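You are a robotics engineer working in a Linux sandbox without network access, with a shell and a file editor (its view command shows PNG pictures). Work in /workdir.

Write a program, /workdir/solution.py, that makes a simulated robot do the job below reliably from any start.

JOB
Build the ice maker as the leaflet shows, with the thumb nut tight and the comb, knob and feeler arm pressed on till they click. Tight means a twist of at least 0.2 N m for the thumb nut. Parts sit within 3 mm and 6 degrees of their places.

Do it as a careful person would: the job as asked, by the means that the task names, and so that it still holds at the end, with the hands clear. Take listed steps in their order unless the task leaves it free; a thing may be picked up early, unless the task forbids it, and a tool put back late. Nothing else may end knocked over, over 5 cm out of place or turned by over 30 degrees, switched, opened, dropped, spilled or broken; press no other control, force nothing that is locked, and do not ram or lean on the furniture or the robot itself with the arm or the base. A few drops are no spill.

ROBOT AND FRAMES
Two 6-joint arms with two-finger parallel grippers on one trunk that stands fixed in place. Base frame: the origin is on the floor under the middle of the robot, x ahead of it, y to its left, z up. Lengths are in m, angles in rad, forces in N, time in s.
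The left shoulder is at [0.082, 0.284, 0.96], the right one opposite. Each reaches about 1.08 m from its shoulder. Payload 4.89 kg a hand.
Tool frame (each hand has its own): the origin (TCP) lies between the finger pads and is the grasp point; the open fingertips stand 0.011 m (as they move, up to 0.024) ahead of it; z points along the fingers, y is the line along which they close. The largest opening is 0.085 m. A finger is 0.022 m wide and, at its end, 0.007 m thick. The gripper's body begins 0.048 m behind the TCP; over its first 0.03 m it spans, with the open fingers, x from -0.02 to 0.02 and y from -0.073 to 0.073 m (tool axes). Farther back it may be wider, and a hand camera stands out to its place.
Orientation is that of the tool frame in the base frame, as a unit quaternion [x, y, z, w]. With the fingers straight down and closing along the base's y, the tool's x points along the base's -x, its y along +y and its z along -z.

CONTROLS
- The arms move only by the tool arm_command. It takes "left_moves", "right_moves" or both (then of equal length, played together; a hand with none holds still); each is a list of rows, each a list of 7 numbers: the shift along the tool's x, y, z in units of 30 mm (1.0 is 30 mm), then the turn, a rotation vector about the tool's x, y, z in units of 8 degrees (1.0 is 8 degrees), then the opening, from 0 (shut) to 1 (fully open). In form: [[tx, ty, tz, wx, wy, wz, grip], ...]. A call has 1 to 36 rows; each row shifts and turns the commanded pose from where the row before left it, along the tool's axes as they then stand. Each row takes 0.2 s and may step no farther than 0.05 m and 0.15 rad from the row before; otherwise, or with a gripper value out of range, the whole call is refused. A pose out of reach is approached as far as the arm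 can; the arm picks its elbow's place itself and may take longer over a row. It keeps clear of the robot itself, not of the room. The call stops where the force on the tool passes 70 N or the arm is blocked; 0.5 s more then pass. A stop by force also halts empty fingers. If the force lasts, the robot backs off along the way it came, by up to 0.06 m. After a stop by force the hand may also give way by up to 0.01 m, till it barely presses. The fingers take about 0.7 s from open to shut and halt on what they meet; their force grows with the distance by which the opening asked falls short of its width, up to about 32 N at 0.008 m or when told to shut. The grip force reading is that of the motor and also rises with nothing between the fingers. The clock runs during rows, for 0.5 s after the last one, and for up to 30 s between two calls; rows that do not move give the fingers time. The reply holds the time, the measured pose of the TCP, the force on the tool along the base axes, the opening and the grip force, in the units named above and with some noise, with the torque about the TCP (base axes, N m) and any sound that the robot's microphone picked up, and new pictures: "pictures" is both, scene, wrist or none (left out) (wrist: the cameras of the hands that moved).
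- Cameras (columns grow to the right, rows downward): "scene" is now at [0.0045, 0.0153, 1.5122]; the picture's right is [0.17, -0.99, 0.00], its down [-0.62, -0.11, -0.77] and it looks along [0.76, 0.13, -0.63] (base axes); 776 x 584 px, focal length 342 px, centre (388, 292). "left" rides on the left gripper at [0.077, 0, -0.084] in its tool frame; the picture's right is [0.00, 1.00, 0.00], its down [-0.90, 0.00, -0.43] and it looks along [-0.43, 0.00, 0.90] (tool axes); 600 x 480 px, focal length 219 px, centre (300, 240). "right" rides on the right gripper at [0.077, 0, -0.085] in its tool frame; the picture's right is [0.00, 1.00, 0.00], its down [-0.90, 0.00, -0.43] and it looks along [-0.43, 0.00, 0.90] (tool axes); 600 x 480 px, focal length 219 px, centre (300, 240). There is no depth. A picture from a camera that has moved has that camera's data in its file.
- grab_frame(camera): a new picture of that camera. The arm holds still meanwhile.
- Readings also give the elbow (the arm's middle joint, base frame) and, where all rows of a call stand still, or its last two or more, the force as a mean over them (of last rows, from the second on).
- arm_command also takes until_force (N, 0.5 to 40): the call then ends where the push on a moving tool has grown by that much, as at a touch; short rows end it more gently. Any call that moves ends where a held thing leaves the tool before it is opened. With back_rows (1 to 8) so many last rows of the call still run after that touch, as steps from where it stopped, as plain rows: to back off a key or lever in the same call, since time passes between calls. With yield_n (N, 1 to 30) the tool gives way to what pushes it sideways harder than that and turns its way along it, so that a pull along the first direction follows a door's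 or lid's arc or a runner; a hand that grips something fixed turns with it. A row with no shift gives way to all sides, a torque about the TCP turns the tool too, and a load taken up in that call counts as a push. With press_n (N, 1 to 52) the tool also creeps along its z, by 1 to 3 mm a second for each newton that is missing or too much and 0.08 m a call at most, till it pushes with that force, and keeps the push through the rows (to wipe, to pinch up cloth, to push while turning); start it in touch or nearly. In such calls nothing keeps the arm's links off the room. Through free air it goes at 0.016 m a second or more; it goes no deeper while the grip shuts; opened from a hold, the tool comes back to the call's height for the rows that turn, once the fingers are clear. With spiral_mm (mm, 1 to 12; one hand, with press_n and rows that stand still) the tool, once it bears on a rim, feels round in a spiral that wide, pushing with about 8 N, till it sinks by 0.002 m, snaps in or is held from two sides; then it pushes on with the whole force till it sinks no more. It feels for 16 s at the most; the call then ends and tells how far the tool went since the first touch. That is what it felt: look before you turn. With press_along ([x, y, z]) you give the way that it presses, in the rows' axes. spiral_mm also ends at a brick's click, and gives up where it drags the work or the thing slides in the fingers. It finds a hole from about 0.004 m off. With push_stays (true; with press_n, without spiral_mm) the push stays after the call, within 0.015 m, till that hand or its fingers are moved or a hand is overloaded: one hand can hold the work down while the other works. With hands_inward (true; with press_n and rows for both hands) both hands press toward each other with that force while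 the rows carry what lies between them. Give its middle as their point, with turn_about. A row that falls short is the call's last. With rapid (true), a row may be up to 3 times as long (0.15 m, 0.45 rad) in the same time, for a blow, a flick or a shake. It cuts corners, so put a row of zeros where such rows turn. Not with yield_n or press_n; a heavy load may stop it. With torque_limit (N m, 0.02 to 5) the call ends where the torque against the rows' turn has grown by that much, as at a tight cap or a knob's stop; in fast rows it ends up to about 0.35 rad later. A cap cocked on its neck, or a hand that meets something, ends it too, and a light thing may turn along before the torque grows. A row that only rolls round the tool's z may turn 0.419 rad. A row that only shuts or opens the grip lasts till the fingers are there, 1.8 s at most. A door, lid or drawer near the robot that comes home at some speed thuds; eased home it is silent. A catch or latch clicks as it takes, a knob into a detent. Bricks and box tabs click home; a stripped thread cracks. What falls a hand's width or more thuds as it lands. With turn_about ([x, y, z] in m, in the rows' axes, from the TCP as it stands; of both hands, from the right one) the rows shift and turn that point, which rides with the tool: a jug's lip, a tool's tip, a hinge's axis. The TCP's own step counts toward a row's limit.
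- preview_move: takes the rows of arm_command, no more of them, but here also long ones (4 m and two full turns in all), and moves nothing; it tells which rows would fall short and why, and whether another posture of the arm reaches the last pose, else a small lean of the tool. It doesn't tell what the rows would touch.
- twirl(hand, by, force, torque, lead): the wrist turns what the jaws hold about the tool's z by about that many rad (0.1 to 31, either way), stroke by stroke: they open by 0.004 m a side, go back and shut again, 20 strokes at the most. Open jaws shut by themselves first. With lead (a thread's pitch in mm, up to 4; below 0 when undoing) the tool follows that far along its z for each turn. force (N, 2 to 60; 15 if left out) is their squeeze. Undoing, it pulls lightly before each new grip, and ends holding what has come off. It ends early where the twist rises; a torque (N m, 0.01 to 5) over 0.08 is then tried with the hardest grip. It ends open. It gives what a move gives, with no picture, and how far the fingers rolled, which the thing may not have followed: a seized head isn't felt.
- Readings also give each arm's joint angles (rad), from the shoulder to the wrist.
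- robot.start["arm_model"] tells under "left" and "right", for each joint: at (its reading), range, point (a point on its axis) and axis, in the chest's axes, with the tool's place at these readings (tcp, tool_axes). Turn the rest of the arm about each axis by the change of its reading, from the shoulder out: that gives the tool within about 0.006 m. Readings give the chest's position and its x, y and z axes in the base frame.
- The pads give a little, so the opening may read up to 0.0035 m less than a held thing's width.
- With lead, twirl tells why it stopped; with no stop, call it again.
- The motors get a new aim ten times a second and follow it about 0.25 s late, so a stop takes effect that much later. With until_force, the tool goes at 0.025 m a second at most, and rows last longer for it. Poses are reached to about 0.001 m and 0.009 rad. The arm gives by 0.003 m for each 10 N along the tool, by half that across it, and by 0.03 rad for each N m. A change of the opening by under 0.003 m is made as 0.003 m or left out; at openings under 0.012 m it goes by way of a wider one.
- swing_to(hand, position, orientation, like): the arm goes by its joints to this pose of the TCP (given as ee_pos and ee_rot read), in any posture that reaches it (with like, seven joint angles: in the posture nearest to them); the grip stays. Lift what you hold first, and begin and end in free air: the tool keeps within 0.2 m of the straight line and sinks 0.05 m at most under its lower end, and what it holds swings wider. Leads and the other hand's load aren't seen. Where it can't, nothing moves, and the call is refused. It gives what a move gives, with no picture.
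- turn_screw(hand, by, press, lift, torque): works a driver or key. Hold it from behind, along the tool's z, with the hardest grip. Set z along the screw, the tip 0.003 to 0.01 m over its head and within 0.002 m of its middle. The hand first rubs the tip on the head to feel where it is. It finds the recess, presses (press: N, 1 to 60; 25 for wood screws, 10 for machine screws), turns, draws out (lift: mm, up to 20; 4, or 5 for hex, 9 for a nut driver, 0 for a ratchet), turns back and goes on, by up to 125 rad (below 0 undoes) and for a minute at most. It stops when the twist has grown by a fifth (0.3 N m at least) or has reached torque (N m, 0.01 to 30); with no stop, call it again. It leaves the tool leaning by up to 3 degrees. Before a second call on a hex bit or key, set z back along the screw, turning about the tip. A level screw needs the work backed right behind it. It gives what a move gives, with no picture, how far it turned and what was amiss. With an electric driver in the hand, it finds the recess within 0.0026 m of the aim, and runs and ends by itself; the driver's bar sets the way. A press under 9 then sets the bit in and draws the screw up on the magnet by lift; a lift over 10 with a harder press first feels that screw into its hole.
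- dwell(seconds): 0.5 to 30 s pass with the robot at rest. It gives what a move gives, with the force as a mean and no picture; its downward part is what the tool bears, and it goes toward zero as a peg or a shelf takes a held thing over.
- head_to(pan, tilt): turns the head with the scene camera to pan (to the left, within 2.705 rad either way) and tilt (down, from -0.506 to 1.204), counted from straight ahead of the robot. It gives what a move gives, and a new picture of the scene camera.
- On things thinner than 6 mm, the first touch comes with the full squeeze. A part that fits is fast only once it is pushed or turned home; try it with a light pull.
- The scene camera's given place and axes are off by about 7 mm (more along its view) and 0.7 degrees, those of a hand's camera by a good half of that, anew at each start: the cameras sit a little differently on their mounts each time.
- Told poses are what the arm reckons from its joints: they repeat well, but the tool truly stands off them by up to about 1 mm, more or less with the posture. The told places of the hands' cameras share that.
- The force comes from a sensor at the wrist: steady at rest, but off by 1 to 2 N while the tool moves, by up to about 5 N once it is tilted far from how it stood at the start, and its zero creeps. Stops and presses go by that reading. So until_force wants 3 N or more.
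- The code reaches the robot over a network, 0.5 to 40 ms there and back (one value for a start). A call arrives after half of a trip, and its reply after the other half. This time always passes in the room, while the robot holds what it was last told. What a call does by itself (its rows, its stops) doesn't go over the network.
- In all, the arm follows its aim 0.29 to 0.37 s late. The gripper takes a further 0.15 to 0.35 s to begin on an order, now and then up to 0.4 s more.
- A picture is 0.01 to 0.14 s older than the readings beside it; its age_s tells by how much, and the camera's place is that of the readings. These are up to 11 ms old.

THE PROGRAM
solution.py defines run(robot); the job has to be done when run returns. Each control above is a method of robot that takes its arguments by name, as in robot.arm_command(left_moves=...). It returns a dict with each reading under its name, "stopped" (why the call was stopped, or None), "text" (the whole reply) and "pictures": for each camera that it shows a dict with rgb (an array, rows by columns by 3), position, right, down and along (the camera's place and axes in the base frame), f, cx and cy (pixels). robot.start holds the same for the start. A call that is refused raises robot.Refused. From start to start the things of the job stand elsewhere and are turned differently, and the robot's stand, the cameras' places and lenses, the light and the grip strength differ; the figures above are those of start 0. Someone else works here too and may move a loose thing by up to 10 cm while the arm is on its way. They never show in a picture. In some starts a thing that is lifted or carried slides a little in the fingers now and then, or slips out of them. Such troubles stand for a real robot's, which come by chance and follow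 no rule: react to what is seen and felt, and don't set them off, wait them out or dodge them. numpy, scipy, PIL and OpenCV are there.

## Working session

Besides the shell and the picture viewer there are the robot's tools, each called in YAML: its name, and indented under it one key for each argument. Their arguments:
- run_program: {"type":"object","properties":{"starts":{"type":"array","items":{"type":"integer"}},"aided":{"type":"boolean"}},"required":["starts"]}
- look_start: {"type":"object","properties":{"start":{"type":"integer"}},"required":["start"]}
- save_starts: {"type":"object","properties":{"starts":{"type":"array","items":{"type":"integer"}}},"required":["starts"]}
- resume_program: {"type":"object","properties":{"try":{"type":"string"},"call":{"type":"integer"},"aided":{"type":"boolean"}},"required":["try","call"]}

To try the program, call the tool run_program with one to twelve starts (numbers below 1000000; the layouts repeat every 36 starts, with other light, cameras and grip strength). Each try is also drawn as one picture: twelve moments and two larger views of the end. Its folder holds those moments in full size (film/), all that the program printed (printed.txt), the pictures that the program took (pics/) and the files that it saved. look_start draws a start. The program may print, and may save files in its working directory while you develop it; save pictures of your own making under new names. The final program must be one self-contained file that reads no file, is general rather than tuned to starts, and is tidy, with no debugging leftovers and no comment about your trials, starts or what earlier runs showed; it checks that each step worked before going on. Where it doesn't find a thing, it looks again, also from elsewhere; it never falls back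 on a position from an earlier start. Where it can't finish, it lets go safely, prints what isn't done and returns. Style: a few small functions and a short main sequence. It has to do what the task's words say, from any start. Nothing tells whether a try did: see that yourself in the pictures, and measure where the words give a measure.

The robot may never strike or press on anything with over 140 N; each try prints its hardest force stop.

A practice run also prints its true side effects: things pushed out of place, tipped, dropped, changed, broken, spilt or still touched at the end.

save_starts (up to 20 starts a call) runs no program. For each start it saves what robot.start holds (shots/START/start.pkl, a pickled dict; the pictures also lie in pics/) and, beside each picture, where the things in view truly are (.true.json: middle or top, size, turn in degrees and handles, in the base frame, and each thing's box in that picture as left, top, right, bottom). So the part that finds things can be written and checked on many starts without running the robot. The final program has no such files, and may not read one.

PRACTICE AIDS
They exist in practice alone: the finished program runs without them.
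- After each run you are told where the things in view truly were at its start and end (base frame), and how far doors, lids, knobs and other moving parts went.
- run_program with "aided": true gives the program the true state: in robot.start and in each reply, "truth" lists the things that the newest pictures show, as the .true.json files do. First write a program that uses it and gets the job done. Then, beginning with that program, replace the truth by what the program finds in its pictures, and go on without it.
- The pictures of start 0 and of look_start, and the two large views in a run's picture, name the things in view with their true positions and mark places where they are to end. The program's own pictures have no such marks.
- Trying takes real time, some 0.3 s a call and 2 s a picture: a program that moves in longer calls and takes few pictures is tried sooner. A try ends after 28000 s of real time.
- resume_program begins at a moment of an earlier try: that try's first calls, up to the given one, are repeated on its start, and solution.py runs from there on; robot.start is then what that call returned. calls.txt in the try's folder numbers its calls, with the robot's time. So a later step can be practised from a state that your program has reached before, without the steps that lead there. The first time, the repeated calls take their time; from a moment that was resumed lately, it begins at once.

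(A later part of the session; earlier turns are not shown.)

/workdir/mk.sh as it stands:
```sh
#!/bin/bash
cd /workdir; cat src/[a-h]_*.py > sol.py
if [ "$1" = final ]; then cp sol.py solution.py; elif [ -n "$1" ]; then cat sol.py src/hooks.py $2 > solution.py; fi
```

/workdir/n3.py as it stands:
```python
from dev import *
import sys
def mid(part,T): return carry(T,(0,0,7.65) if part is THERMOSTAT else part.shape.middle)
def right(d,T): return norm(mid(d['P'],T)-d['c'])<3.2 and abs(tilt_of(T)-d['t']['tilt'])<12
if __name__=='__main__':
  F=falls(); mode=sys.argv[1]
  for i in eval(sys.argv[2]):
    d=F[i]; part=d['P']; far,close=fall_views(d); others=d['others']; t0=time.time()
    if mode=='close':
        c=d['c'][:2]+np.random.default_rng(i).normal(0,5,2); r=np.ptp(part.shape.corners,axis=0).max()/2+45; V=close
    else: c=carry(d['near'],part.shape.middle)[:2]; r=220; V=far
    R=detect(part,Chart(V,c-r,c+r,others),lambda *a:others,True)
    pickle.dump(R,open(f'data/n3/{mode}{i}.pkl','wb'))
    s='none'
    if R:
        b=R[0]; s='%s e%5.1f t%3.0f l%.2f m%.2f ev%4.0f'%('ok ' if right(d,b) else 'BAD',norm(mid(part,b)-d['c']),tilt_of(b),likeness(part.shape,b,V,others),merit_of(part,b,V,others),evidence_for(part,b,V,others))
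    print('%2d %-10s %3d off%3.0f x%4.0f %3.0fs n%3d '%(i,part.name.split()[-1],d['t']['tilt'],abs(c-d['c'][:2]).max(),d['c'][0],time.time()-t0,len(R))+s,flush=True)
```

```bash
cd /workdir; cat src/g_bench* src/h_main* src/hooks.py; cat x3.py
```

```text
# ---------------------------------------------------------------- the work

OUTLOOKS = (((820, 400, 0), (760, 270, 0), (830, 130, 0)),      # x, y and yaw of the left hand
            ((720, 500, 30), (830, 300, -40), (700, 90, 0)))
SNUG = (1, 0.2, 0.6, 0.3, 0.6, 0.3)     # how far a part may be off its grip, in the tool's axes
SLIDES = grid_of_moves(x=np.arange(-8, 8.1, 0.8), z=range(-4, 10), tip=range(-16, 17))
PIVOTS = grid_of_moves(yaw=np.arange(-25, 25, 0.5))


class Bench(Layout):
    def park(self, arm):
        if arm.tool[1, 3] * arm.sign < 460:
            arm.go(*arm.way_up(), flat(520, 480 * arm.sign, 1080) @ DOWN)

    def travel(self, arm, goal):
        """Brings the hand over the goal; it turns well short of what stands behind the kit."""
        for other in self.arms:
            if other is not arm:
                self.park(other)
        way = [*arm.way_up(), arm.lifted(goal)]
        if abs(arm.angles(arm.tool)[2] - arm.angles(goal)[2]) > 20:
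            way[2:2] = [pose((min(0, self.back - 110 - T[0, 3]), 0, 0)) @ T for T in way[1:]]
        arm.go(*way)

    def survey(self):
        """Looks over the counter, from further places as long as something is missing."""
        views, missing = [], sorted((MOLD, *STEPS), key=lambda part: -len(part.shape.points))
        for outlooks in OUTLOOKS:
            for arm, (x, y, yaw) in product(self.arms, outlooks):
                self.travel(arm, arm.stretched(flat(x, y * arm.sign, 1075, yaw * arm.sign) @ DOWN))
                views.append(arm.look())
            chart = Chart(views, (520, -660), (1060, 700))
            for part in missing:
                if found := detect(part, chart, self.around):
                    self.where[part] = found[0]
            missing = [part for part in missing if part not in self.where]
            if not missing:
                break
        if MOLD in missing:
            raise Mishap("the mold is not to be seen")
        self.mark_area()

    def look_round(self, place, height):
        """Pictures of a place on the counter from three sides, from this height or as near to it as is free."""
        arm, views = min(self.arms, key=lambda arm: -place[1] * arm.sign), []
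        arm.opening = 85
        for yaw in (0, 60, -60):
            tool = flat(*place, COUNTER + height, yaw) @ pose((height / 4, 0, 0)) @ DOWN
            tool[0, 3] = min(tool[0, 3], self.back - 65)
            while any(clash(hand_shape(85), arm.stretched(tool), *thing, 15) for thing in self.around()):
                tool = raised(tool, 10)
            self.travel(arm, arm.stretched(tool))
            arm.move(arm.stretched(tool), until_force=5)
            views.append(arm.look())
        return views

    def search(self, part, place, height, reach):
        """Pictures of a place, and the poses in which they show the part within reach of it."""
        views, fallen = self.look_round(place, height), part is not MOLD
        chart = Chart(views, place - reach, place + reach, self.around(part) if fallen else ())
        return views, detect(part, chart, self.around, fallen)

    def confirm(self, part, T):
        """Takes a close look at what seems to be the part; tells whether it is."""
        self.where[part] = T
        views, found = self.search(part, middle_of(part, T), 65, part.shape.size.max() / 2 + 45)
        if found and likeness(part.shape, found[0], views, self.around(part, found[0])) > part.plain + 0.12:
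            self.where[part] = settled(part, found[0])
            return True
        if part is not MOLD:
            del self.where[part]
        return False

    def hunt(self, part, near):
        """Looks for a thing, first near the given pose and then all over the counter."""
        self.built.pop(part, None)
        seat = min(twins(part, pose(part.place)), key=lambda seat: abs(yaw_of(inv(self.where[MOLD] @ seat) @ near)))
        start, low, high = middle_of(part, near), self.area.min_bound[1], self.area.max_bound[1]
        places = [np.array((self.back - 160, y)) for y in np.linspace(low + 50, high - 50, 4)]
        for place in (start, *sorted(places, key=lambda place: norm(place - start))):
            views, found = self.search(part, place, 150, 220)
            rival = likeness(part.shape, found[0], views, self.around(part)) - 0.07 if found else 0
            if part is not MOLD and self.in_seat(part, seat, views, part.proud) > max(part.plain, rival):
                self.where.pop(part, None)
                self.built[part] = seat
                return
            if any(self.confirm(part, T) for T in apart(part, found)[:3]):
                return
        raise Mishap(f"the {part.name} is not to be seen")

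    def sight(self, part, view):
        """Brings the pose of a thing on the counter up to date; tells whether it has been moved."""
        def like(T):
            return likeness(part.shape, T, [view], self.around(part, T))

        before = self.where[part]
        T = refine(part.shape, settled(part, before), [view], self.around(part))
        if like(T) < (0.6 if part is MOLD else 0.73) and lies_flat(part, before):
            middle = middle_of(part, before)
            found = detect(part, Chart([view], middle - 210, middle + 210), self.around)
            if found and like(found[0]) > like(T) + 0.05:
                T = found[0]
        if like(T) < part.plain - 0.05:
            raise Astray(part, before, "is not where it was")
        self.where[part] = T if part.period == 360 else T @ flat(yaw=yaw_of(inv(T) @ before))
        return gap_between(part, before, T) > 8

    def expect(self, part, view):
        if self.sight(part, view):
            raise Moved(f"the {part.name} has been moved")

    def pick(self, part, hold):
        arm = hold.arm
        arm.opening = 85
        self.travel(arm, self.where[part] @ hold.tool)
        self.expect(part, arm.look())
        clear = min(35, tip_length(hold.width) + 6 - carry(inv(hold.tool), part.shape.corners)[:, 2].min())
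        arm.opening = hold.opening
        arm.go(backed(self.where[part] @ hold.tool, clear))
        self.expect(part, arm.look())
        T = settled(part, self.where[part])
        arm.settle(backed(T @ hold.tool, clear))
        if arm.move(T @ hold.tool, step=3, until_force=5) and norm((T @ hold.tool - arm.tool)[:3, 3]) > 2:
            raise Astray(part, T, "could not be got at")
        arm.set_opening(0)
        if abs(arm.width - hold.width) > 2:
            raise Astray(part, T, "was not gripped properly")
        off = inv(arm.tool) @ T @ hold.tool
        arm.load, arm.held = part, pose(off[:3, 3] * (1, 0, 1), turn_of(off) * (0, 1, 0)) @ inv(hold.tool)
        if part is not MOLD:
            del self.where[part]

    def measure(self, arm):
        """Finds how the load sits in the fingers; returns the picture that it took for that."""
        view, part = arm.look(), arm.load
        x, z, tip = SLIDES[:, 0, 3], SLIDES[:, 2, 3], SLIDES[:, 0, 2]
        doubts = 0.035 * abs(x) + np.maximum(0.012 * z, -0.035 * z) + (0.7 if part.period == 360 else 1.7) * abs(tip)
        T = refine(part.shape, view.tool @ arm.held, [view], self.around(part),
                   SLIDES, SNUG, backed(view.tool, -20), doubts)
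        turned = aligned(part, T, [view], self.around(part))
        arm.held = inv(view.tool) @ turned
        if abs(yaw_of(inv(T) @ turned)) > 20:
            raise Mishap(f"the {part.name} has turned in the fingers")
        return view

    def set_down(self, arm, spot):
        part = arm.load
        self.travel(arm, spot @ inv(arm.held))
        self.measure(arm)
        arm.lower(spot, 6)
        self.where[part] = landed(spot)
        arm.let_go(min(8, part.play))

    def shift(self, part, M):
        hold, spot = self.relay(part, M)
        self.pick(part, hold)
        self.set_down(hold.arm, spot)

    def make_room(self):
        """Draws the mold into reach, if need be, and clears away what would be in its way."""
        M = self.mold_spot()
        for part in self.in_the_way(M):
            self.shift(part, M)
        if M is not self.where[MOLD]:
            holds = [hold for hold in self.takes(MOLD, holds_of(MOLD, self.arms, LEANS))
                     if self.can_take(hold, MOLD, M)]
            if not holds:
                raise Mishap("the mold is out of reach")
            arm = holds[0].arm
            self.pick(MOLD, holds[0])
            arm.go(raised(M, 0.5) @ inv(arm.held), step=8)
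            self.where[MOLD] = arm.tool @ arm.held
            arm.let_go(MOLD.play)
            self.sight(MOLD, arm.look())

    def insert(self, arm):
        """Lowers the load into its place, feeling for it if need be; returns its seat."""
        part = arm.load
        for _ in range(4):
            ways = self.puts(part, [hold_in(arm)], self.where[MOLD], -1.5)
            if not ways:
                raise Mishap(f"the {part.name} cannot be put in as it is held")
            seat = ways[0][1]
            self.travel(arm, self.where[MOLD] @ seat @ inv(arm.held))
            if self.sight(MOLD, self.measure(arm)):
                continue
            arm.go(raised(self.where[MOLD] @ seat, part.entry + 5) @ inv(arm.held), step=15)
            if self.sight(MOLD, self.measure(arm)):
                continue
            goal, limit = self.where[MOLD] @ seat, part.proud + part.slack
            arm.lower(goal, part.entry + 3)
            if arm.height_over(goal) > limit:
                self.measure(arm)
            if arm.height_over(goal) > limit:
                arm.command(np.zeros((4, 6)), press_n=9, spiral_mm=3)
            if arm.height_over(goal) <= limit:
                return seat
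        raise Mishap(f"the {part.name} does not go in")

    def put_in(self, part):
        if part not in self.where:
            raise Astray(part, self.where[MOLD], "has not been seen")
        self.make_room()
        for _ in range(4):
            if not self.direct_way(part):
                self.shift(part, self.where[MOLD])
        way = self.direct_way(part)
        if not way:
            raise Mishap(f"the {part.name} is not to hand")
        arm = way[0].arm
        self.pick(part, way[0])
        for each in self.arms:
            each.clicked = False
        self.built[part] = self.insert(arm)
        arm.let_go(part.play)
        self.inspect(arm, part, part.proud)

    def in_seat(self, part, seat, views, proud):
        """How well the pictures show the part in its place."""
        goal, others = raised(self.where[MOLD] @ seat, proud), self.around(part)
        T = aligned(part, fit(part.shape, goal, views, (1, 1, 0.5, 0.5, 0.5, 2), others), views, others)
        return likeness(part.shape, T, views, others) * (abs(yaw_of(inv(goal) @ T)) < 5)

    def inspect(self, arm, part, proud=0):
        arm.set_opening(85)
        view = arm.look()
        self.sight(MOLD, view)
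        if self.in_seat(part, self.built[part], [view], proud) < part.plain:
            raise Astray(part, self.where[MOLD] @ self.built[part], "is not seen in its place")

    def reach_for(self, part, grips):
        """Brings a hand over a part that is on the mold; returns the arm and the tool's goal."""
        ways = self.puts(part, holds_of(part, self.arms, grips=grips), self.where[MOLD])
        if not ways:
            raise Mishap(f"the {part.name} is out of reach")
        hold, seat = min(ways, key=lambda way: strain(way[0], self.where[MOLD] @ way[1])
                         + norm((self.where[MOLD] @ way[1] - way[0].arm.tool)[:3, 3]))
        self.travel(hold.arm, self.where[MOLD] @ seat @ hold.tool)
        self.expect(MOLD, hold.arm.look())
        return hold.arm, self.where[MOLD] @ seat @ hold.tool

    def clicked(self):
        return any(arm.clicked for arm in self.arms)

    def press(self, part):
        """Presses a part home with the shut fingertips."""
        arm, hover = self.reach_for(part, [(0, 0, part.shape.corners[:, 2].max() + 6, 0, 0)])
        arm.set_opening(0)
        arm.lower(raised(hover, -6), 8)
        for force in (15, 25, 35, 50):
            if not self.clicked():
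                arm.command(np.zeros((8, 6)), press_n=force)
        arm.move(raised(arm.tool, 15))
        arm.go(*arm.way_up(), step=15)
        if not self.clicked():
            raise Mishap(f"the {part.name} has not clicked")
        self.inspect(arm, part)

    def tighten(self, part):
        """Runs the nut down its stud till the twist tells that it is tight."""
        arm, grip = self.reach_for(part, [(0, 0, 4 + part.proud, 0, 24.7)])
        arm.set_opening(34)
        arm.settle(raised(grip, 15))
        arm.settle(grip)
        for _ in range(5):
            if arm.note(arm.robot.twirl(hand=arm.side, by=31, lead=0.8, torque=0.3))["stopped"]:
                break
        arm.set_opening(0)
        tight = "torque" in str(arm.command([(0, 0, 0, 0, 0, 0.25)] * 15, torque_limit=0.25)["stopped"])
        arm.let_go(12)
        view, M = arm.look(), self.where[MOLD]
        self.where[MOLD] = refine(MOLD.shape, M, [view], self.around(MOLD), PIVOTS, about=M @ pose(part.place))
        self.sight(MOLD, view)
        if not tight:
            raise Mishap(f"the {part.name} does not get tight")

    def free_hands(self):
        """Sets down what the hands hold, and opens them."""
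        for arm in self.arms:
            part = arm.load
            if part in STEPS:
                T, hold = arm.tool @ arm.held, hold_in(arm)
                rests = resting(part, np.eye(4)), nearly_upright(part, T), resting(part, T)
                spot = next((S for rest in rests if from_above(hold, rest)
                             for S in self.free_spots(part, rest, T, self.where[MOLD])
                             if self.can_take(hold, part, S)), None)
                if spot is None:
                    raise Mishap(f"there is no room to set the {part.name} down")
                self.set_down(arm, spot)
            elif arm.opening < 85:
                arm.let_go(8)
            arm.set_opening(85)

    def fit_part(self, part):
        """One step of the leaflet."""
        if part not in self.built:
            self.put_in(part)
        if part in CLICKING:
            self.press(part)
        if part is NUT:
            self.tighten(part)

    def persist(self, part, tries=12):
        """Does a step; after a mishap it frees the hands, finds what is astray and tries again."""
        trouble, astray = None, []
        for _ in range(tries):
            try:
                if trouble:
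                    self.free_hands()
                while astray:
                    self.hunt(astray[-1].part, astray[-1].near)
                    astray.pop()
                return self.fit_part(part)
            except Mishap as mishap:
                print(f"Trouble: {mishap}.")
                trouble = mishap
                if isinstance(mishap, Astray):
                    astray.append(mishap)
        raise trouble


def run(robot):
    bench = Bench([Arm(robot, side) for side in ("left", "right")])
    todo = list(STEPS)
    try:
        bench.survey()
        while todo:
            bench.persist(todo[0])
            todo.pop(0)
    except (Mishap, robot.Refused) as trouble:
        print(f"Gave up: {trouble}. Not done: {', '.join(part.name for part in todo)}.")
    with suppress(Mishap, robot.Refused):
        bench.free_hands()
        for arm in bench.arms:
            bench.park(arm)


# ======================================================================= DEV HOOKS
import pickle, time, sys
np.set_printoptions(suppress=True, linewidth=220, precision=2)
LOGF = open('log.txt', 'w'); NV = [0]; NCALL = [-2]; LAST = [None]
_print = print
def log(*a): _print(*a, file=LOGF, flush=True)
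SAID = [None]
def print(*a):
    if a != SAID[0]: _print(*a)
    SAID[0] = a; log(*a)
def show(T): return None if T is None else np.r_[T[:3, 3], turn_of(T)].round(2)
KNOWN = ('stopped', 'text', 'time', 'pictures', 'truth', 'arm_model')
_note = Arm.note
def note(self, r):
    _note(self, r); NCALL[0] += 1; LAST[0] = r
    extra = {k: v for k, v in r.items() if k not in KNOWN and not k.startswith(('left', 'right', 'chest', 'head', 'stopped'))}
    log('    %d' % NCALL[0], self.side[0], r['time'], self.tool[:3, 3].round(1), self.angles(self.tool).round(1), 'w%.1f/%.0f' % (self.width, r[self.side + '_grasp_force']), 'F', self.force, 'T', r[self.side + '_torque'], (r["stopped"] or "")[:110], extra or "")
    return r
Arm.note = note
_vinit = View.__init__
def vinit(self, picture, tcp, mount, width):
    _vinit(self, picture, tcp, mount, width); self.n = NV[0]; NV[0] += 1
    p = dict(picture); p['rgb'] = cv2.imencode('.png', p['rgb'])[1]; p['truth'] = (LAST[0] or {}).get('truth')
    with open('views%d.pkl' % (self.n // 60), 'ab') as f: pickle.dump((p, np.array(tcp), mount, width), f)
    log('  view', self.n)
View.__init__ = vinit
def spy(owner, name, before=None, after=None):
    fn = getattr(owner, name) if owner else globals()[name]
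    def wrapped(*a, **k):
        if before: before(*a, **k)
        r = fn(*a, **k)
        if after: after(r, *a, **k)
        return r
    setattr(owner, name, wrapped) if owner else globals().__setitem__(name, wrapped)
def nm(a): return [x.name if isinstance(x, Part) else x.side if isinstance(x, Arm) else (x.arm.side, x.cost, show(x.tool)) if isinstance(x, Hold) else show(x) if isinstance(x, np.ndarray) else repr(x) for x in a]
for n_ in ('survey', 'put_in', 'pick', 'set_down', 'insert', 'press', 'tighten', 'free_hands', 'hunt', 'shift'):
    spy(Bench, n_, lambda self, *a, n_=n_, **k: log('==' + n_, NCALL[0], *nm(a)))
STATE = {}
def snap(self, *a, **k):
    STATE[NCALL[0]] = dict(where={p.name: T for p, T in self.where.items()}, built={p.name: T for p, T in self.built.items()}, area=None if self.area is None else self.area.points, back=self.back,
                           arms=[(a.mount, a.opening, a.load and a.load.name, a.held) for a in self.arms])
    pickle.dump(STATE, open('state.pkl', 'wb'))
for n_ in ('put_in', 'press', 'tighten', 'free_hands', 'insert', 'survey'): spy(Bench, n_, snap)
spy(None, 'detect', after=lambda r, part, *a, **k: log(' detect', part.name, len(r), *[(show(T), round(tilt_of(T))) for T in r[:1]]))
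B4 = [None, None]
def sight_after(r, self, part, view):
    T = self.where[part]; log(' sight', part.name, round(merit_of(part, T, [view], self.around(part)), 2), 'd', show(inv(B4[0]) @ T), show(T))
    with open('sight.pkl', 'ab') as f: pickle.dump((view.n, part.name, B4[0], T, [(NAME[s], S) for s, S in self.around(part)]), f)
NAME = {p.shape: p.name for p in (MOLD, *STEPS)}
spy(Bench, 'sight', lambda self, part, *a: B4.__setitem__(0, self.where[part]), sight_after)
def measure_after(r, self, arm):
    shape, T = arm.load.shape, r.tool @ arm.held; a = pose((0, 0, 20))
    log(' held', arm.load.name, round(likeness(shape, T, [r], self.around(arm.load)), 2), 'd', show(inv(a) @ arm.held @ inv(B4[1]) @ a), show(T))
    with open('held.pkl', 'ab') as f: pickle.dump((r.n, arm.load.name, B4[1], arm.held, [(NAME[s], S) for s, S in self.around(arm.load)]), f)
spy(Bench, 'measure', lambda self, arm: B4.__setitem__(1, arm.held), measure_after)
spy(Arm, 'lower', after=lambda r, self, goal, *a: log(' lowered', self.load and self.load.name, round(self.height_over(goal), 2), show(inv(goal) @ self.tool @ self.held)))

spy(Bench, 'in_seat', after=lambda r, self, part, seat, views, proud: log(' in_seat', part.name, round(float(r), 2), len(views)))
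spy(Bench, 'hunt', snap)
# practice harness: lets parts fall on their way, to exercise the recovery
import zlib
PENDING=set(); RNG=[None]
_insert=Bench.insert
def insert(self,arm):
    part=arm.load
    if part in PENDING:
        PENDING.discard(part); rng=RNG[0]
        seat=self.puts(part,[hold_in(arm)],self.where[MOLD],-1.5)[0][1]
        for o in self.arms:
            if o is not arm: self.park(o)
        arm.go(*arm.way_up()); rows=[]
        arm.command=lambda r,**k:(rows.extend(r),{'stopped':None})[1]
        arm.move(arm.lifted(self.where[MOLD]@seat@inv(arm.held))); del arm.command
        k=int(rng.integers(max(1,len(rows)-1))); w=arm.width
        rows=[[*map(float,r),0 if i<k else (w+4)/85] for i,r in enumerate(rows)][:min(36,k+3)]+[[0]*6+[(w+4)/85]]
        arm.note(arm.robot.arm_command(**{arm.side+'_moves':rows[:36]}))
        T=arm.tool@arm.held; arm.load,arm.held=None,np.eye(4); arm.set_opening(0); log('DROP',part.name,show(T))
        raise Astray(part,T,'has slipped out of the fingers')
    return _insert(self,arm)
_hunt=Bench.hunt; HUNTS={}
def hunt(self,part,near):
    HUNTS[part]=HUNTS.get(part,0)+1
    if HUNTS[part]>4: raise Mishap('enough')
    return _hunt(self,part,near)
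Bench.hunt=hunt
Bench.insert=insert
def told(r,self,part,near):
    t=LAST[0].get('truth'); t=t['things'] if isinstance(t,dict) else t or []
    for x in t:
        if x['name'].endswith(part.name): log('  TRUTH',x['name'],x['centre'],'tilt',x.get('tilt'),'| found',None if part not in self.where else (carry(self.where[part],part.shape.middle).round(),round(tilt_of(self.where[part]))))
spy(Bench,'hunt',after=told)
def run(robot):
    b=Bench([Arm(robot,s) for s in ('left','right')]); b.survey(); rng=RNG[0]=np.random.default_rng(zlib.crc32(robot.start['pictures']['left']['rgb'].tobytes()))
    PENDING.update(p for p in STEPS if rng.random()<(.25 if p in (RAKE,COMB) else .7))
    for part in STEPS:
        try: b.persist(part)
        except Mishap as e:
            print('FAILED',part.name,e); log('FAILED',part.name,e)
            with suppress(Mishap): b.free_hands()
            b.where.pop(part,None)
    for a in b.arms: b.park(a)
```

```bash
cd /workdir; pkill -f n3.py; sleep 1; pkill -f n3.py; sleep 1; pkill -f n3.py; ps aux | grep n3.py | grep -v grep; ./mk.sh dev empty.py; cat sv2.py; cat dry.py; (OMP_NUM_THREADS=1 timeout 560 python dry.py > dry.txt 2>&1; tail -40 dry.txt)
```

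```text
from sv import *
items=[(r,int(r.split('start')[1])) for r in RUNS]+[(None,s) for s in STARTS]
for run,st in items[int(sys.argv[1]):int(sys.argv[2])]:
    V=firstviews(run) if run else ov(st)[0]; tr=truth(st); L=Layout([]); t0=time.time(); out=[]
    ch=Chart(V,(520,-660),(1060,700))
    for part in sorted((MOLD,*STEPS),key=lambda p:-len(p.shape.points)):
        T=detect(part,ch,L.around)
        if T is None: out.append(part.name+' NONE'); continue
        L.where[part]=T
        if part in tr:
            g=gap_between(part,T,nearest_twin(part,tr[part],T)); m=merit_of(part,T,nearest_views(V,T@pose(part.shape.middle)),L.around(part))
            if g>4.5 or m<part.plain+.12: out.append('%s gap %.0f merit %.2f'%(part.name,g,m))
    print(st,'%.0fs'%(time.time()-t0),*out,end=' | ',flush=True)
from dev import *
import sys
class R: start=pickle.load(open('shots/0/start.pkl','rb'))
arms=[Arm(R,s) for s in ('left','right')]
for s in map(int,sys.argv[1:]) if sys.argv[1:] else range(36):
    t0=time.time(); L=Layout(arms); L.where=truth(s); out=[]
    miss=[p.name for p in STEPS if p not in L.where]; L.mark_area()
    try:
        M=L.mold_spot()
        for p in L.in_the_way(M):
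            h,S_=L.relay(p,M); out.append('clear:%s(%s%d,%d)'%(p.name.split()[-1],h.arm.side[0],h.cost,norm((S_-L.where[p])[:2,3]))); L.where[p]=S_
        if M is not L.where[MOLD]:
            out.append('pull%s'%(M-L.where[MOLD])[:2,3].round())
            h=[h for h in L.takes(MOLD,holds_of(MOLD,arms,LEANS)) if L.can_take(h,MOLD,M)][0]; out.append('%s%d'%(h.arm.side[0],h.cost)); L.where[MOLD]=M
        for p in STEPS:
            if p not in L.where: continue
            w=L.direct_way(p)
            if not w:
                h,S_=L.relay(p,M); out.append('relay:%s(%s%d,%d)'%(p.name.split()[-1],h.arm.side[0],h.cost,norm((S_-L.where[p])[:2,3]))); L.where[p]=S_; w=L.direct_way(p)
            if w[0].cost: out.append('alt:'+p.name.split()[-1])
            L.built[p]=w[1]; del L.where[p]
    except (Mishap,IndexError) as e: out.append('FAIL %r'%e)
    print(s,*out,miss or '','%.0fs'%(time.time()-t0),flush=True)
0  1s
1 clear:arm(r0,14) pull[-40.  10.] r0 relay:comb(l0,187) relay:thermostat(l0,118)  9s
2 clear:knob(l0,10) pull[-40. -10.] l0  4s
3 clear:arm(l0,124) pull[-90. -10.] l0 alt:arm  3s
4 pull[-20.   0.] l0  4s
5 clear:nut(l0,45) pull[-40. -10.] l0 relay:knob(r0,27)  5s
6 alt:rake relay:comb(l0,164) relay:thermostat(l0,116)  6s
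7 pull[  0. -10.] r0 relay:cup(l0,120) relay:comb(l150,145)  6s
8 clear:nut(l0,29) clear:arm(l0,61) pull[-40. -10.] l0 relay:comb(l0,13) alt:arm  7s
9 clear:arm(r0,37) pull[-40. -10.] l0  4s
10 clear:arm(l0,23) pull[-40. -10.] l0 alt:arm  3s
11 alt:rake relay:module(r0,13)  1s
12 pull[-30. -30.] l0 relay:nut(r0,124)  5s
13 alt:rake relay:thermostat(l0,154) relay:module(r0,10)  4s
14 relay:nut(r0,38)  2s
15 pull[-40. -30.] r0 relay:comb(l150,87) ['thermostat'] 3s
16 clear:arm(l0,28) pull[-40. -10.] l0  3s
17 alt:rake relay:thermostat(l0,26)  2s
18 relay:comb(l0,209) relay:thermostat(l0,186) relay:module(r0,9)  11s
19 pull[-30. -30.] l0  3s
20 pull[-20.   0.] r0 relay:comb(l0,40) relay:nut(r0,42)  4s
21 clear:nut(l0,32) pull[-40. -10.] l0  5s
22 alt:rake relay:thermostat(l0,56)  3s
23 pull[-20.   0.] l0 relay:comb(l0,2) relay:module(r0,7)  4s
24 pull[-20.   0.] l0 relay:thermostat(l0,28)  5s
25 pull[-20.   0.] l0  3s
26 relay:rake(l0,66) alt:rake relay:thermostat(l0,104)  6s
27  1s
28 relay:rake(l0,105)  1s
29 clear:arm(r0,38) pull[-40.  10.] r0 relay:rake(l0,46) alt:rake relay:comb(l150,198)  6s
30 pull[-10.  20.] r0 relay:comb(l0,131) relay:thermostat(l0,110)  9s
31 clear:module(r0,42) clear:knob(l0,33) clear:arm(l0,14) pull[-70.   0.] l0 alt:arm  6s
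32 alt:rake  1s
33 pull[-40.  10.] r0 relay:comb(l0,50) relay:thermostat(l0,128)  8s
34 pull[-40.  10.] r0 relay:rake(l0,32) alt:rake relay:comb(l0,312) relay:thermostat(l0,20)  7s
35 pull[-50.   0.] l0 relay:nut(r0,24)  4s
```

run_program:
  starts: [112,113,114,115]

```text
start 112: the program ran to its end; ended at 1460 s after 396 calls; force stops 0; side effects: none; picture: runs/030_start112/film.png
truly, at the start (base frame, m): ejector rake middle [0.667, 0.265, 0.9], turned 105.0 degrees; fill cup middle [0.894, 0.243, 0.908], turned 45.0 degrees; mold thermostat middle [0.833, 0.276, 0.893], turned 53.0 degrees; drive module middle [0.807, -0.201, 0.91], turned 128.0 degrees; head cover middle [0.839, -0.329, 0.905], turned -74.0 degrees; stripper comb middle [0.704, 0.424, 0.893], turned 13.0 degrees; thumb nut middle [0.675, -0.162, 0.893], turned 159.0 degrees; size knob middle [0.687, -0.06, 0.892], turned -59.0 degrees; feeler arm middle [0.665, 0.076, 0.894], turned -56.0 degrees
truly, at the end (base frame, m): ejector rake middle [0.815, 0.028, 0.934], turned -90.0 degrees; fill cup middle [0.815, 0.13, 0.928], turned -90.0 degrees; mold thermostat middle [0.833, 0.276, 0.893], turned 53.0 degrees; drive module middle [0.807, -0.201, 0.91], turned 128.0 degrees; head cover middle [0.839, -0.329, 0.905], turned -74.0 degrees; stripper comb middle [0.686, 0.325, 0.89], turned 17.0 degrees; thumb nut middle [0.675, -0.162, 0.893], turned 159.0 degrees; size knob middle [0.687, -0.06, 0.892], turned -59.0 degrees; feeler arm middle [0.665, 0.076, 0.894], turned -56.0 degrees; bread roll middle [0.92, 0.46, 0.908]
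truly, parts that move: sandwich press switch turns from -7 (shut) to 7 (open) degrees: -7 at the start, -7 to -7 on the way, -7 at the end; relay drawer slides from 0 (shut) to 110 (open) mm: 0 at the start, 0 to 0 on the way, 0 at the end; door switch drawer slides from 0 (shut) to 110 (open) mm: 0 at the start, 0 to 0 on the way, 0 at the end; union drawer slides from 0 (shut) to 110 (open) mm: 0 at the start, 0 to 0 on the way, 0 at the end; overload drawer slides from 0 (shut) to 110 (open) mm: -0 at the start, -0 to -0 on the way, -0 at the end; o-ring drawer slides from 0 (shut) to 110 (open) mm: 0 at the start, 0 to 0 on the way, 0 at the end
Trouble: the stripper comb is not where it was.
Trouble: the stripper comb could not be got at.
Gave up: the stripper comb could not be got at. Not done: stripper comb, thermostat, drive module, head cover, thumb nut, size knob, feeler arm.

start 113: the program ran to its end; ended at 668 s after 281 calls; force stops 0; side effects: none; picture: runs/030_start113/film.png
truly, at the start (base frame, m): ejector rake middle [0.714, 0.387, 0.9], turned -97.0 degrees; fill cup middle [0.761, 0.244, 0.908], turned -93.0 degrees; mold thermostat middle [0.81, 0.335, 0.893], turned 124.0 degrees; drive module middle [0.736, -0.155, 0.91], turned -177.0 degrees; head cover middle [0.788, -0.314, 0.905], turned -69.0 degrees; stripper comb middle [0.828, 0.528, 0.893], turned -87.0 degrees; thumb nut middle [0.715, -0.056, 0.893], turned 12.0 degrees; size knob middle [0.906, -0.111, 0.892], turned 179.0 degrees; feeler arm middle [0.856, -0.167, 0.894], turned 172.0 degrees
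truly, at the end (base frame, m): ejector rake middle [0.802, 0.072, 0.934], turned -95.0 degrees; fill cup middle [0.811, 0.173, 0.928], turned -95.0 degrees; mold thermostat middle [0.757, -0.034, 0.919], turned 86.0 degrees; drive module middle [0.797, -0.036, 0.936], turned -95.0 degrees; head cover middle [0.793, -0.037, 0.931], turned -95.0 degrees; stripper comb middle [0.776, 0.08, 0.922], turned -95.0 degrees; thumb nut middle [0.831, -0.041, 0.96], turned -19.0 degrees; size knob middle [0.785, -0.04, 0.959], turned -179.0 degrees; feeler arm middle [0.734, 0.054, 0.92], turned -95.0 degrees; bread roll middle [0.92, 0.51, 0.908]
truly, parts that move: sandwich press switch turns from -7 (shut) to 7 (open) degrees: -7 at the start, -7 to -7 on the way, -7 at the end; relay drawer slides from 0 (shut) to 110 (open) mm: 0 at the start, 0 to 0 on the way, 0 at the end; door switch drawer slides from 0 (shut) to 110 (open) mm: 0 at the start, 0 to 0 on the way, 0 at the end; union drawer slides from 0 (shut) to 110 (open) mm: 0 at the start, 0 to 0 on the way, 0 at the end; overload drawer slides from 0 (shut) to 110 (open) mm: -0 at the start, -0 to -0 on the way, -0 at the end; sandwich press plate turns from 0 (shut) to 100 (open) degrees: -0 at the start, -0 to -0 on the way, -0 at the end

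start 114: the program ran to its end; ended at 761 s after 315 calls; force stops 0; side effects: none; picture: runs/030_start114/film.png
truly, at the start (base frame, m): ejector rake middle [0.704, 0.19, 0.9], turned -97.0 degrees; fill cup middle [0.801, 0.114, 0.908], turned 72.0 degrees; mold thermostat middle [0.896, 0.089, 0.893], turned 3.0 degrees; drive module middle [0.764, -0.294, 0.91], turned -37.0 degrees; head cover middle [0.69, -0.391, 0.905], turned -107.0 degrees; stripper comb middle [0.813, 0.299, 0.893], turned -113.0 degrees; thumb nut middle [0.69, 0.049, 0.893], turned 141.0 degrees; size knob middle [0.685, -0.249, 0.892], turned -74.0 degrees; feeler arm middle [0.68, -0.105, 0.894], turned -102.0 degrees; ice mold middle [0.824, -0.08, 0.926], turned -90.0 degrees
truly, at the end (base frame, m): ejector rake middle [0.834, -0.073, 0.934], turned -94.0 degrees; fill cup middle [0.841, 0.029, 0.928], turned -94.0 degrees; mold thermostat middle [0.79, -0.179, 0.919], turned 88.0 degrees; head cover middle [0.826, -0.182, 0.931], turned -94.0 degrees; stripper comb middle [0.808, -0.064, 0.922], turned -94.0 degrees; thumb nut middle [0.864, -0.184, 0.96], turned 139.0 degrees; size knob middle [0.819, -0.184, 0.959], turned -87.0 degrees; feeler arm middle [0.766, -0.091, 0.92], turned -94.0 degrees; sandwich press switch middle [0.879, 0.65, 0.913], turned to -7.0 degrees (shut -7.0, open 7.0)
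truly, parts that move: sandwich press switch turns from -7 (shut) to 7 (open) degrees: -7 at the start, -7 to -7 on the way, -7 at the end; sandwich press plate turns from 0 (shut) to 100 (open) degrees: -0 at the start, -0 to -0 on the way, -0 at the end; relay drawer slides from 0 (shut) to 110 (open) mm: 0 at the start, 0 to 0 on the way, 0 at the end; door switch drawer slides from 0 (shut) to 110 (open) mm: 0 at the start, 0 to 0 on the way, 0 at the end
Trouble: the mold is not where it was.

start 115: the program ran to its end; ended at 878 s after 345 calls; force stops 0; side effects: none; picture: runs/030_start115/film.png
truly, at the start (base frame, m): ejector rake middle [0.685, 0.138, 0.9], turned -84.0 degrees; fill cup middle [0.868, 0.12, 0.908], turned -166.0 degrees; mold thermostat middle [0.788, 0.033, 0.893], turned 44.0 degrees; drive module middle [0.811, -0.357, 0.91], turned 112.0 degrees; head cover middle [0.858, -0.498, 0.905], turned -99.0 degrees; stripper comb middle [0.796, 0.302, 0.893], turned -72.0 degrees; thumb nut middle [0.888, -0.306, 0.893], turned -87.0 degrees; size knob middle [0.709, -0.367, 0.892], turned 108.0 degrees; feeler arm middle [0.715, -0.081, 0.894], turned 76.0 degrees
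truly, at the end (base frame, m): ejector rake middle [0.827, -0.133, 0.934], turned -86.0 degrees; fill cup middle [0.82, -0.032, 0.928], turned -86.0 degrees; mold thermostat middle [0.798, -0.245, 0.919], turned 94.0 degrees; head cover middle [0.834, -0.242, 0.931], turned -87.0 degrees; stripper comb middle [0.8, -0.129, 0.922], turned -86.0 degrees; thumb nut middle [0.872, -0.24, 0.96], turned -47.0 degrees; size knob middle [0.827, -0.246, 0.959], turned 106.0 degrees; feeler arm middle [0.762, -0.161, 0.92], turned -86.0 degrees; sandwich press switch middle [0.879, 0.6, 0.913], turned to -7.0 degrees (shut -7.0, open 7.0)
truly, parts that move: sandwich press switch turns from -7 (shut) to 7 (open) degrees: -7 at the start, -7 to -7 on the way, -7 at the end; sandwich press plate turns from 0 (shut) to 100 (open) degrees: -0 at the start, -0 to -0 on the way, -0 at the end; relay drawer slides from 0 (shut) to 110 (open) mm: 0 at the start, 0 to 0 on the way, 0 at the end; door switch drawer slides from 0 (shut) to 110 (open) mm: 0 at the start, 0 to 0 on the way, 0 at the end; union drawer slides from 0 (shut) to 110 (open) mm: 0 at the start, 0 to 0 on the way, 0 at the end
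Trouble: the fill cup is not where it was.
```

```bash
cd /workdir; cat lg; grep -n "" runs/030_start112/log.txt | sed -n '1,400p' | grep -v "^[0-9]*:    [0-9]" | cut -c1-220 | sed -n '1,140p'
```

```text
#!/bin/bash
grep -v "^    [0-9-]" /workdir/runs/$1/log.txt | grep -v "^  view" | cut -c1-${2:-170}
1:  view 0
2:    -1 l 0.0 [ 494.2  264.6 1184.3] [ 0. -0.  0.] w85.3/0 F [0. 0. 0.] T [0.0, 0.0, 0.0]  
3:  view 1
5:==survey 0
9:  view 2
12:  view 3
15:  view 4
19:  view 5
22:  view 6
25:  view 7
26: detect mold 4 (array([835.28,  34.95, 885.07,  -0.04,   0.05, -90.05]), 0)
27: detect ejector rake 1 (array([669.37, 258.37, 885.34,   0.09,   0.08, 104.82]), 0)
28: detect stripper comb 5 (array([706.24, 414.79, 884.92,   0.02,  -0.01,  13.01]), 0)
29: detect drive module 1 (array([ 803.3 , -197.1 ,  884.27,   -0.02,   -0.02,  128.63]), 0)
30: detect head cover 1 (array([ 837.35, -328.18,  883.97,    0.06,    0.05,  -74.2 ]), 0)
31: detect thermostat 1 (array([833.01, 276.1 , 885.17,  -0.01,  -0.  ,  53.4 ]), 0)
32: detect feeler arm 1 (array([702.87,  21.49, 884.82,   0.02,  -0.09, -55.5 ]), 0)
33: detect fill cup 2 (array([889.26, 237.58, 885.54,  -0.05,  -0.04,  44.77]), 0)
34: detect thumb nut 1 (array([ 674.23, -161.01,  884.93,   -0.01,   -0.01,  -11.51]), 0)
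35: detect size knob 1 (array([686.1 , -59.05, 885.09,  -0.  ,   0.  ,  34.43]), 0)
36:==put_in 14 ejector rake
37:==pick 14 mold ('left', 0, array([  28.  ,   -0.  ,   28.17, -180.  ,    0.  ,    0.  ]))
41:  view 8
42: sight mold 0.76 d [-0.26 -0.14 -0.03  0.    0.03  0.07] [835.14  35.2  885.04  -0.02   0.06 -89.99]
45:  view 9
46: sight mold 0.82 d [ 0.15 -0.03 -0.29  0.   -0.05 -0.02] [835.12  35.05 884.75  -0.05   0.02 -90.01]
54:  view 10
55: sight mold 0.77 d [-0.38 -0.23  1.65 -0.13  0.04 -0.02] [815.27  35.23 885.15  -0.     0.07 -89.93]
56:==pick 26 ejector rake ('left', 0, array([   0. ,   -0. ,   26.8, -180. ,    0. ,    0. ]))
59:  view 11
60: detect ejector rake 1 (array([668.84, 258.17, 885.13,  -0.02,   0.04, 104.78]), 0)
61: sight ejector rake 0.47 d [-0.07  0.57 -0.29 -0.09  0.03 -0.04] [668.84 258.16 885.04  -0.01   0.01 104.77]
64:  view 12
65: detect ejector rake 3 (array([668.97, 258.42, 885.09,  -0.03,   0.02, 104.81]), 0)
66: sight ejector rake 0.63 d [ 0.21 -0.19  0.   -0.01  0.    0.04] [668.97 258.41 885.05  -0.01   0.01 104.81]
73:==insert 36 left
76:  view 13
77: held ejector rake 0.76 d [ 0.03 -0.05 -0.23  0.05  0.    0.07] [815.94  35.57 984.23  -0.02   0.32 -90.  ]
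78: sight mold 0.79 d [ 0.06  0.13 -0.09  0.   -0.02  0.  ] [815.39  35.17 885.06  -0.01   0.05 -89.93]
81:  view 14
82: held ejector rake 0.78 d [ 0.02  0.01 -0.07  0.04 -0.04 -0.02] [815.84  34.65 937.2    0.03  -0.37 -90.  ]
83: sight mold 0.81 d [ 0.11 -0.11  0.    0.    0.02 -0.03] [815.28  35.07 885.06   0.     0.06 -89.97]
88: lowered ejector rake -0.37 [ 0.49  0.42 -0.37  0.05 -0.01  0.08]
93:  view 15
94: sight mold 0.82 d [-0.04  0.08 -0.08  0.01  0.04  0.01] [815.36  35.11 884.98   0.04   0.09 -89.96]
95: in_seat ejector rake 0.69 1
96:==put_in 48 fill cup
97:==pick 48 fill cup ('left', 0, array([ -0.  ,   0.  ,  45.37,   0.  , 180.  ,  -0.  ]))
100:  view 16
101: sight fill cup 0.86 d [ 0.14  0.03 -0.53  0.06  0.    0.04] [889.33 237.7  885.01   0.    -0.02  44.81]
104:  view 17
105: sight fill cup 0.79 d [ 0.06  0.   -0.01  0.   -0.    0.16] [889.38 237.75 885.     0.01  -0.02  44.97]
110:==insert 56 left
113:  view 18
114: held fill cup 0.8 d [ 0.12 -0.    0.2  -0.   -0.38  0.02] [816.47 136.92 984.6   -0.09  -0.24 -89.75]
115: sight mold 0.6 d [ 0.4  -0.34 -0.04  0.02 -0.08 -0.03] [815.02  34.71 884.94  -0.01   0.01 -89.98]
118:  view 19
119: held fill cup 0.85 d [-0.07  0.02  0.05 -0.01 -0.1  -0.02] [815.58 136.83 926.45   0.04  -0.07 -90.08]
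120: sight mold 0.68 d [ 0.1   0.25  0.08  0.01 -0.01  0.1 ] [815.27  34.61 885.01  -0.01  -0.01 -89.89]
123: lowered fill cup -0.35 [ 0.21 -0.14 -0.35  0.02 -0.05 -0.27]
128:  view 20
129: sight mold 0.7 d [ 0.13 -0.39  0.05 -0.02  0.03 -0.1 ] [814.88  34.48 885.06   0.     0.03 -89.99]
130: in_seat fill cup 0.91 1
131:==put_in 66 stripper comb
132:==pick 66 stripper comb ('left', 0, array([  -0.  ,   18.3 ,   32.73, -127.28,  127.28,    0.  ]))
135:  view 21
136: sight stripper comb 0.88 d [-0.08  0.6   0.12 -0.03 -0.    0.01] [706.03 415.36 885.04  -0.01  -0.01  13.02]
139:  view 22
140: detect stripper comb 0
141:Trouble: the stripper comb is not where it was.
142:==free_hands 70
147:==hunt 74 stripper comb [706.03 415.36 885.04  -0.01  -0.01  13.02]
151:  view 23
155:  view 24
159:  view 25
160: detect stripper comb 37 (array([689.04, 314.57, 888.97, -38.57,  -5.72,  16.24]), 39)
161: in_seat stripper comb 0.06 3
165:  view 26
169:  view 27
173:  view 28
174: detect stripper comb 18 (array([689.09, 314.67, 888.92, -38.39,  -5.83,  16.29]), 39)
175:==put_in 92 stripper comb
176:==shift 92 stripper comb [814.88  34.48 885.06   0.     0.03 -89.99]
177:==pick 92 stripper comb ('left', 0, array([  -0.  ,    7.93,   34.45, -110.4 , -110.4 ,  -29.58]))
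180:  view 29
181: sight stripper comb 0.89 d [-0.28 -0.32 -0.2   0.03  0.09 -0.11] [688.94 314.24 888.96 -38.37  -5.77  16.15]
184:  view 30
185: sight stripper comb 0.82 d [ 0.14  0.15  0.06  0.02 -0.08  0.12] [689.02 314.42 888.92 -38.34  -5.81  16.3 ]
194:Trouble: the stripper comb could not be got at.
195:==free_hands 104
200:==hunt 108 stripper comb [689.02 314.42 888.92 -38.34  -5.81  16.3 ]
204:  view 31
208:  view 32
212:  view 33
213: detect stripper comb 24 (array([689.23, 314.29, 889.14, -38.45,  -5.74,  16.27]), 39)
214: in_seat stripper comb 0.18 3
218:  view 34
222:  view 35
226:  view 36
227: detect stripper comb 17 (array([689.13, 314.5 , 889.02, -38.34,  -5.82,  16.29]), 39)
228:==put_in 126 stripper comb
229:==shift 126 stripper comb [814.88  34.48 885.06   0.     0.03 -89.99]
230:==pick 126 stripper comb ('left', 0, array([  -0.  ,    7.93,   34.45, -110.4 , -110.4 ,  -29.58]))
233:  view 37
234: sight stripper comb 0.89 d [-0.29 -0.2  -0.08  0.03  0.1  -0.12] [688.91 314.21 889.08 -38.32  -5.76  16.14]
237:  view 38
238: sight stripper comb 0.82 d [ 0.08  0.12 -0.05  0.02 -0.17  0.22] [688.96 314.29 888.96 -38.29  -5.85  16.41]
242:Trouble: the stripper comb could not be got at.
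243:==free_hands 133
248:==hunt 137 stripper comb [688.96 314.29 888.96 -38.29  -5.85  16.41]
252:  view 39
256:  view 40
260:  view 41
261: detect stripper comb 22 (array([689.15, 314.32, 889.39, -38.52,  -5.76,  16.31]), 39)
262: in_seat stripper comb 0.21 3
266:  view 42
270:  view 43
274:  view 44
275: detect stripper comb 17 (array([689.19, 314.37, 889.16, -38.38,  -5.77,  16.31]), 39)
276:==put_in 155 stripper comb
277:==shift 155 stripper comb [814.88  34.48 885.06   0.     0.03 -89.99]
278:==pick 155 stripper comb ('left', 0, array([  -0.  ,    7.93,   34.45, -110.4 , -110.4 ,  -29.58]))
281:  view 45
282: sight stripper comb 0.89 d [-0.38  0.25  0.18  0.03  0.13 -0.18] [688.74 314.55 889.15 -38.35  -5.69  16.1 ]
285:  view 46
286: sight stripper comb 0.81 d [ 0.04 -0.3  -0.12  0.02 -0.11  0.12] [688.86 314.27 889.24 -38.33  -5.75  16.25]
292:Trouble: the stripper comb could not be got at.
293:==free_hands 164
298:==hunt 168 stripper comb [688.86 314.27 889.24 -38.33  -5.75  16.25]
302:  view 47
306:  view 48
310:  view 49
311: detect stripper comb 19 (array([689.26, 314.2 , 889.29, -38.49,  -5.76,  16.31]), 39)
312: in_seat stripper comb 0.24 3
316:  view 50
320:  view 51
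324:  view 52
325: detect stripper comb 16 (array([689.25, 314.22, 889.12, -38.4 ,  -5.77,  16.28]), 39)
326:==put_in 186 stripper comb
327:==shift 186 stripper comb [814.88  34.48 885.06   0.     0.03 -89.99]
```

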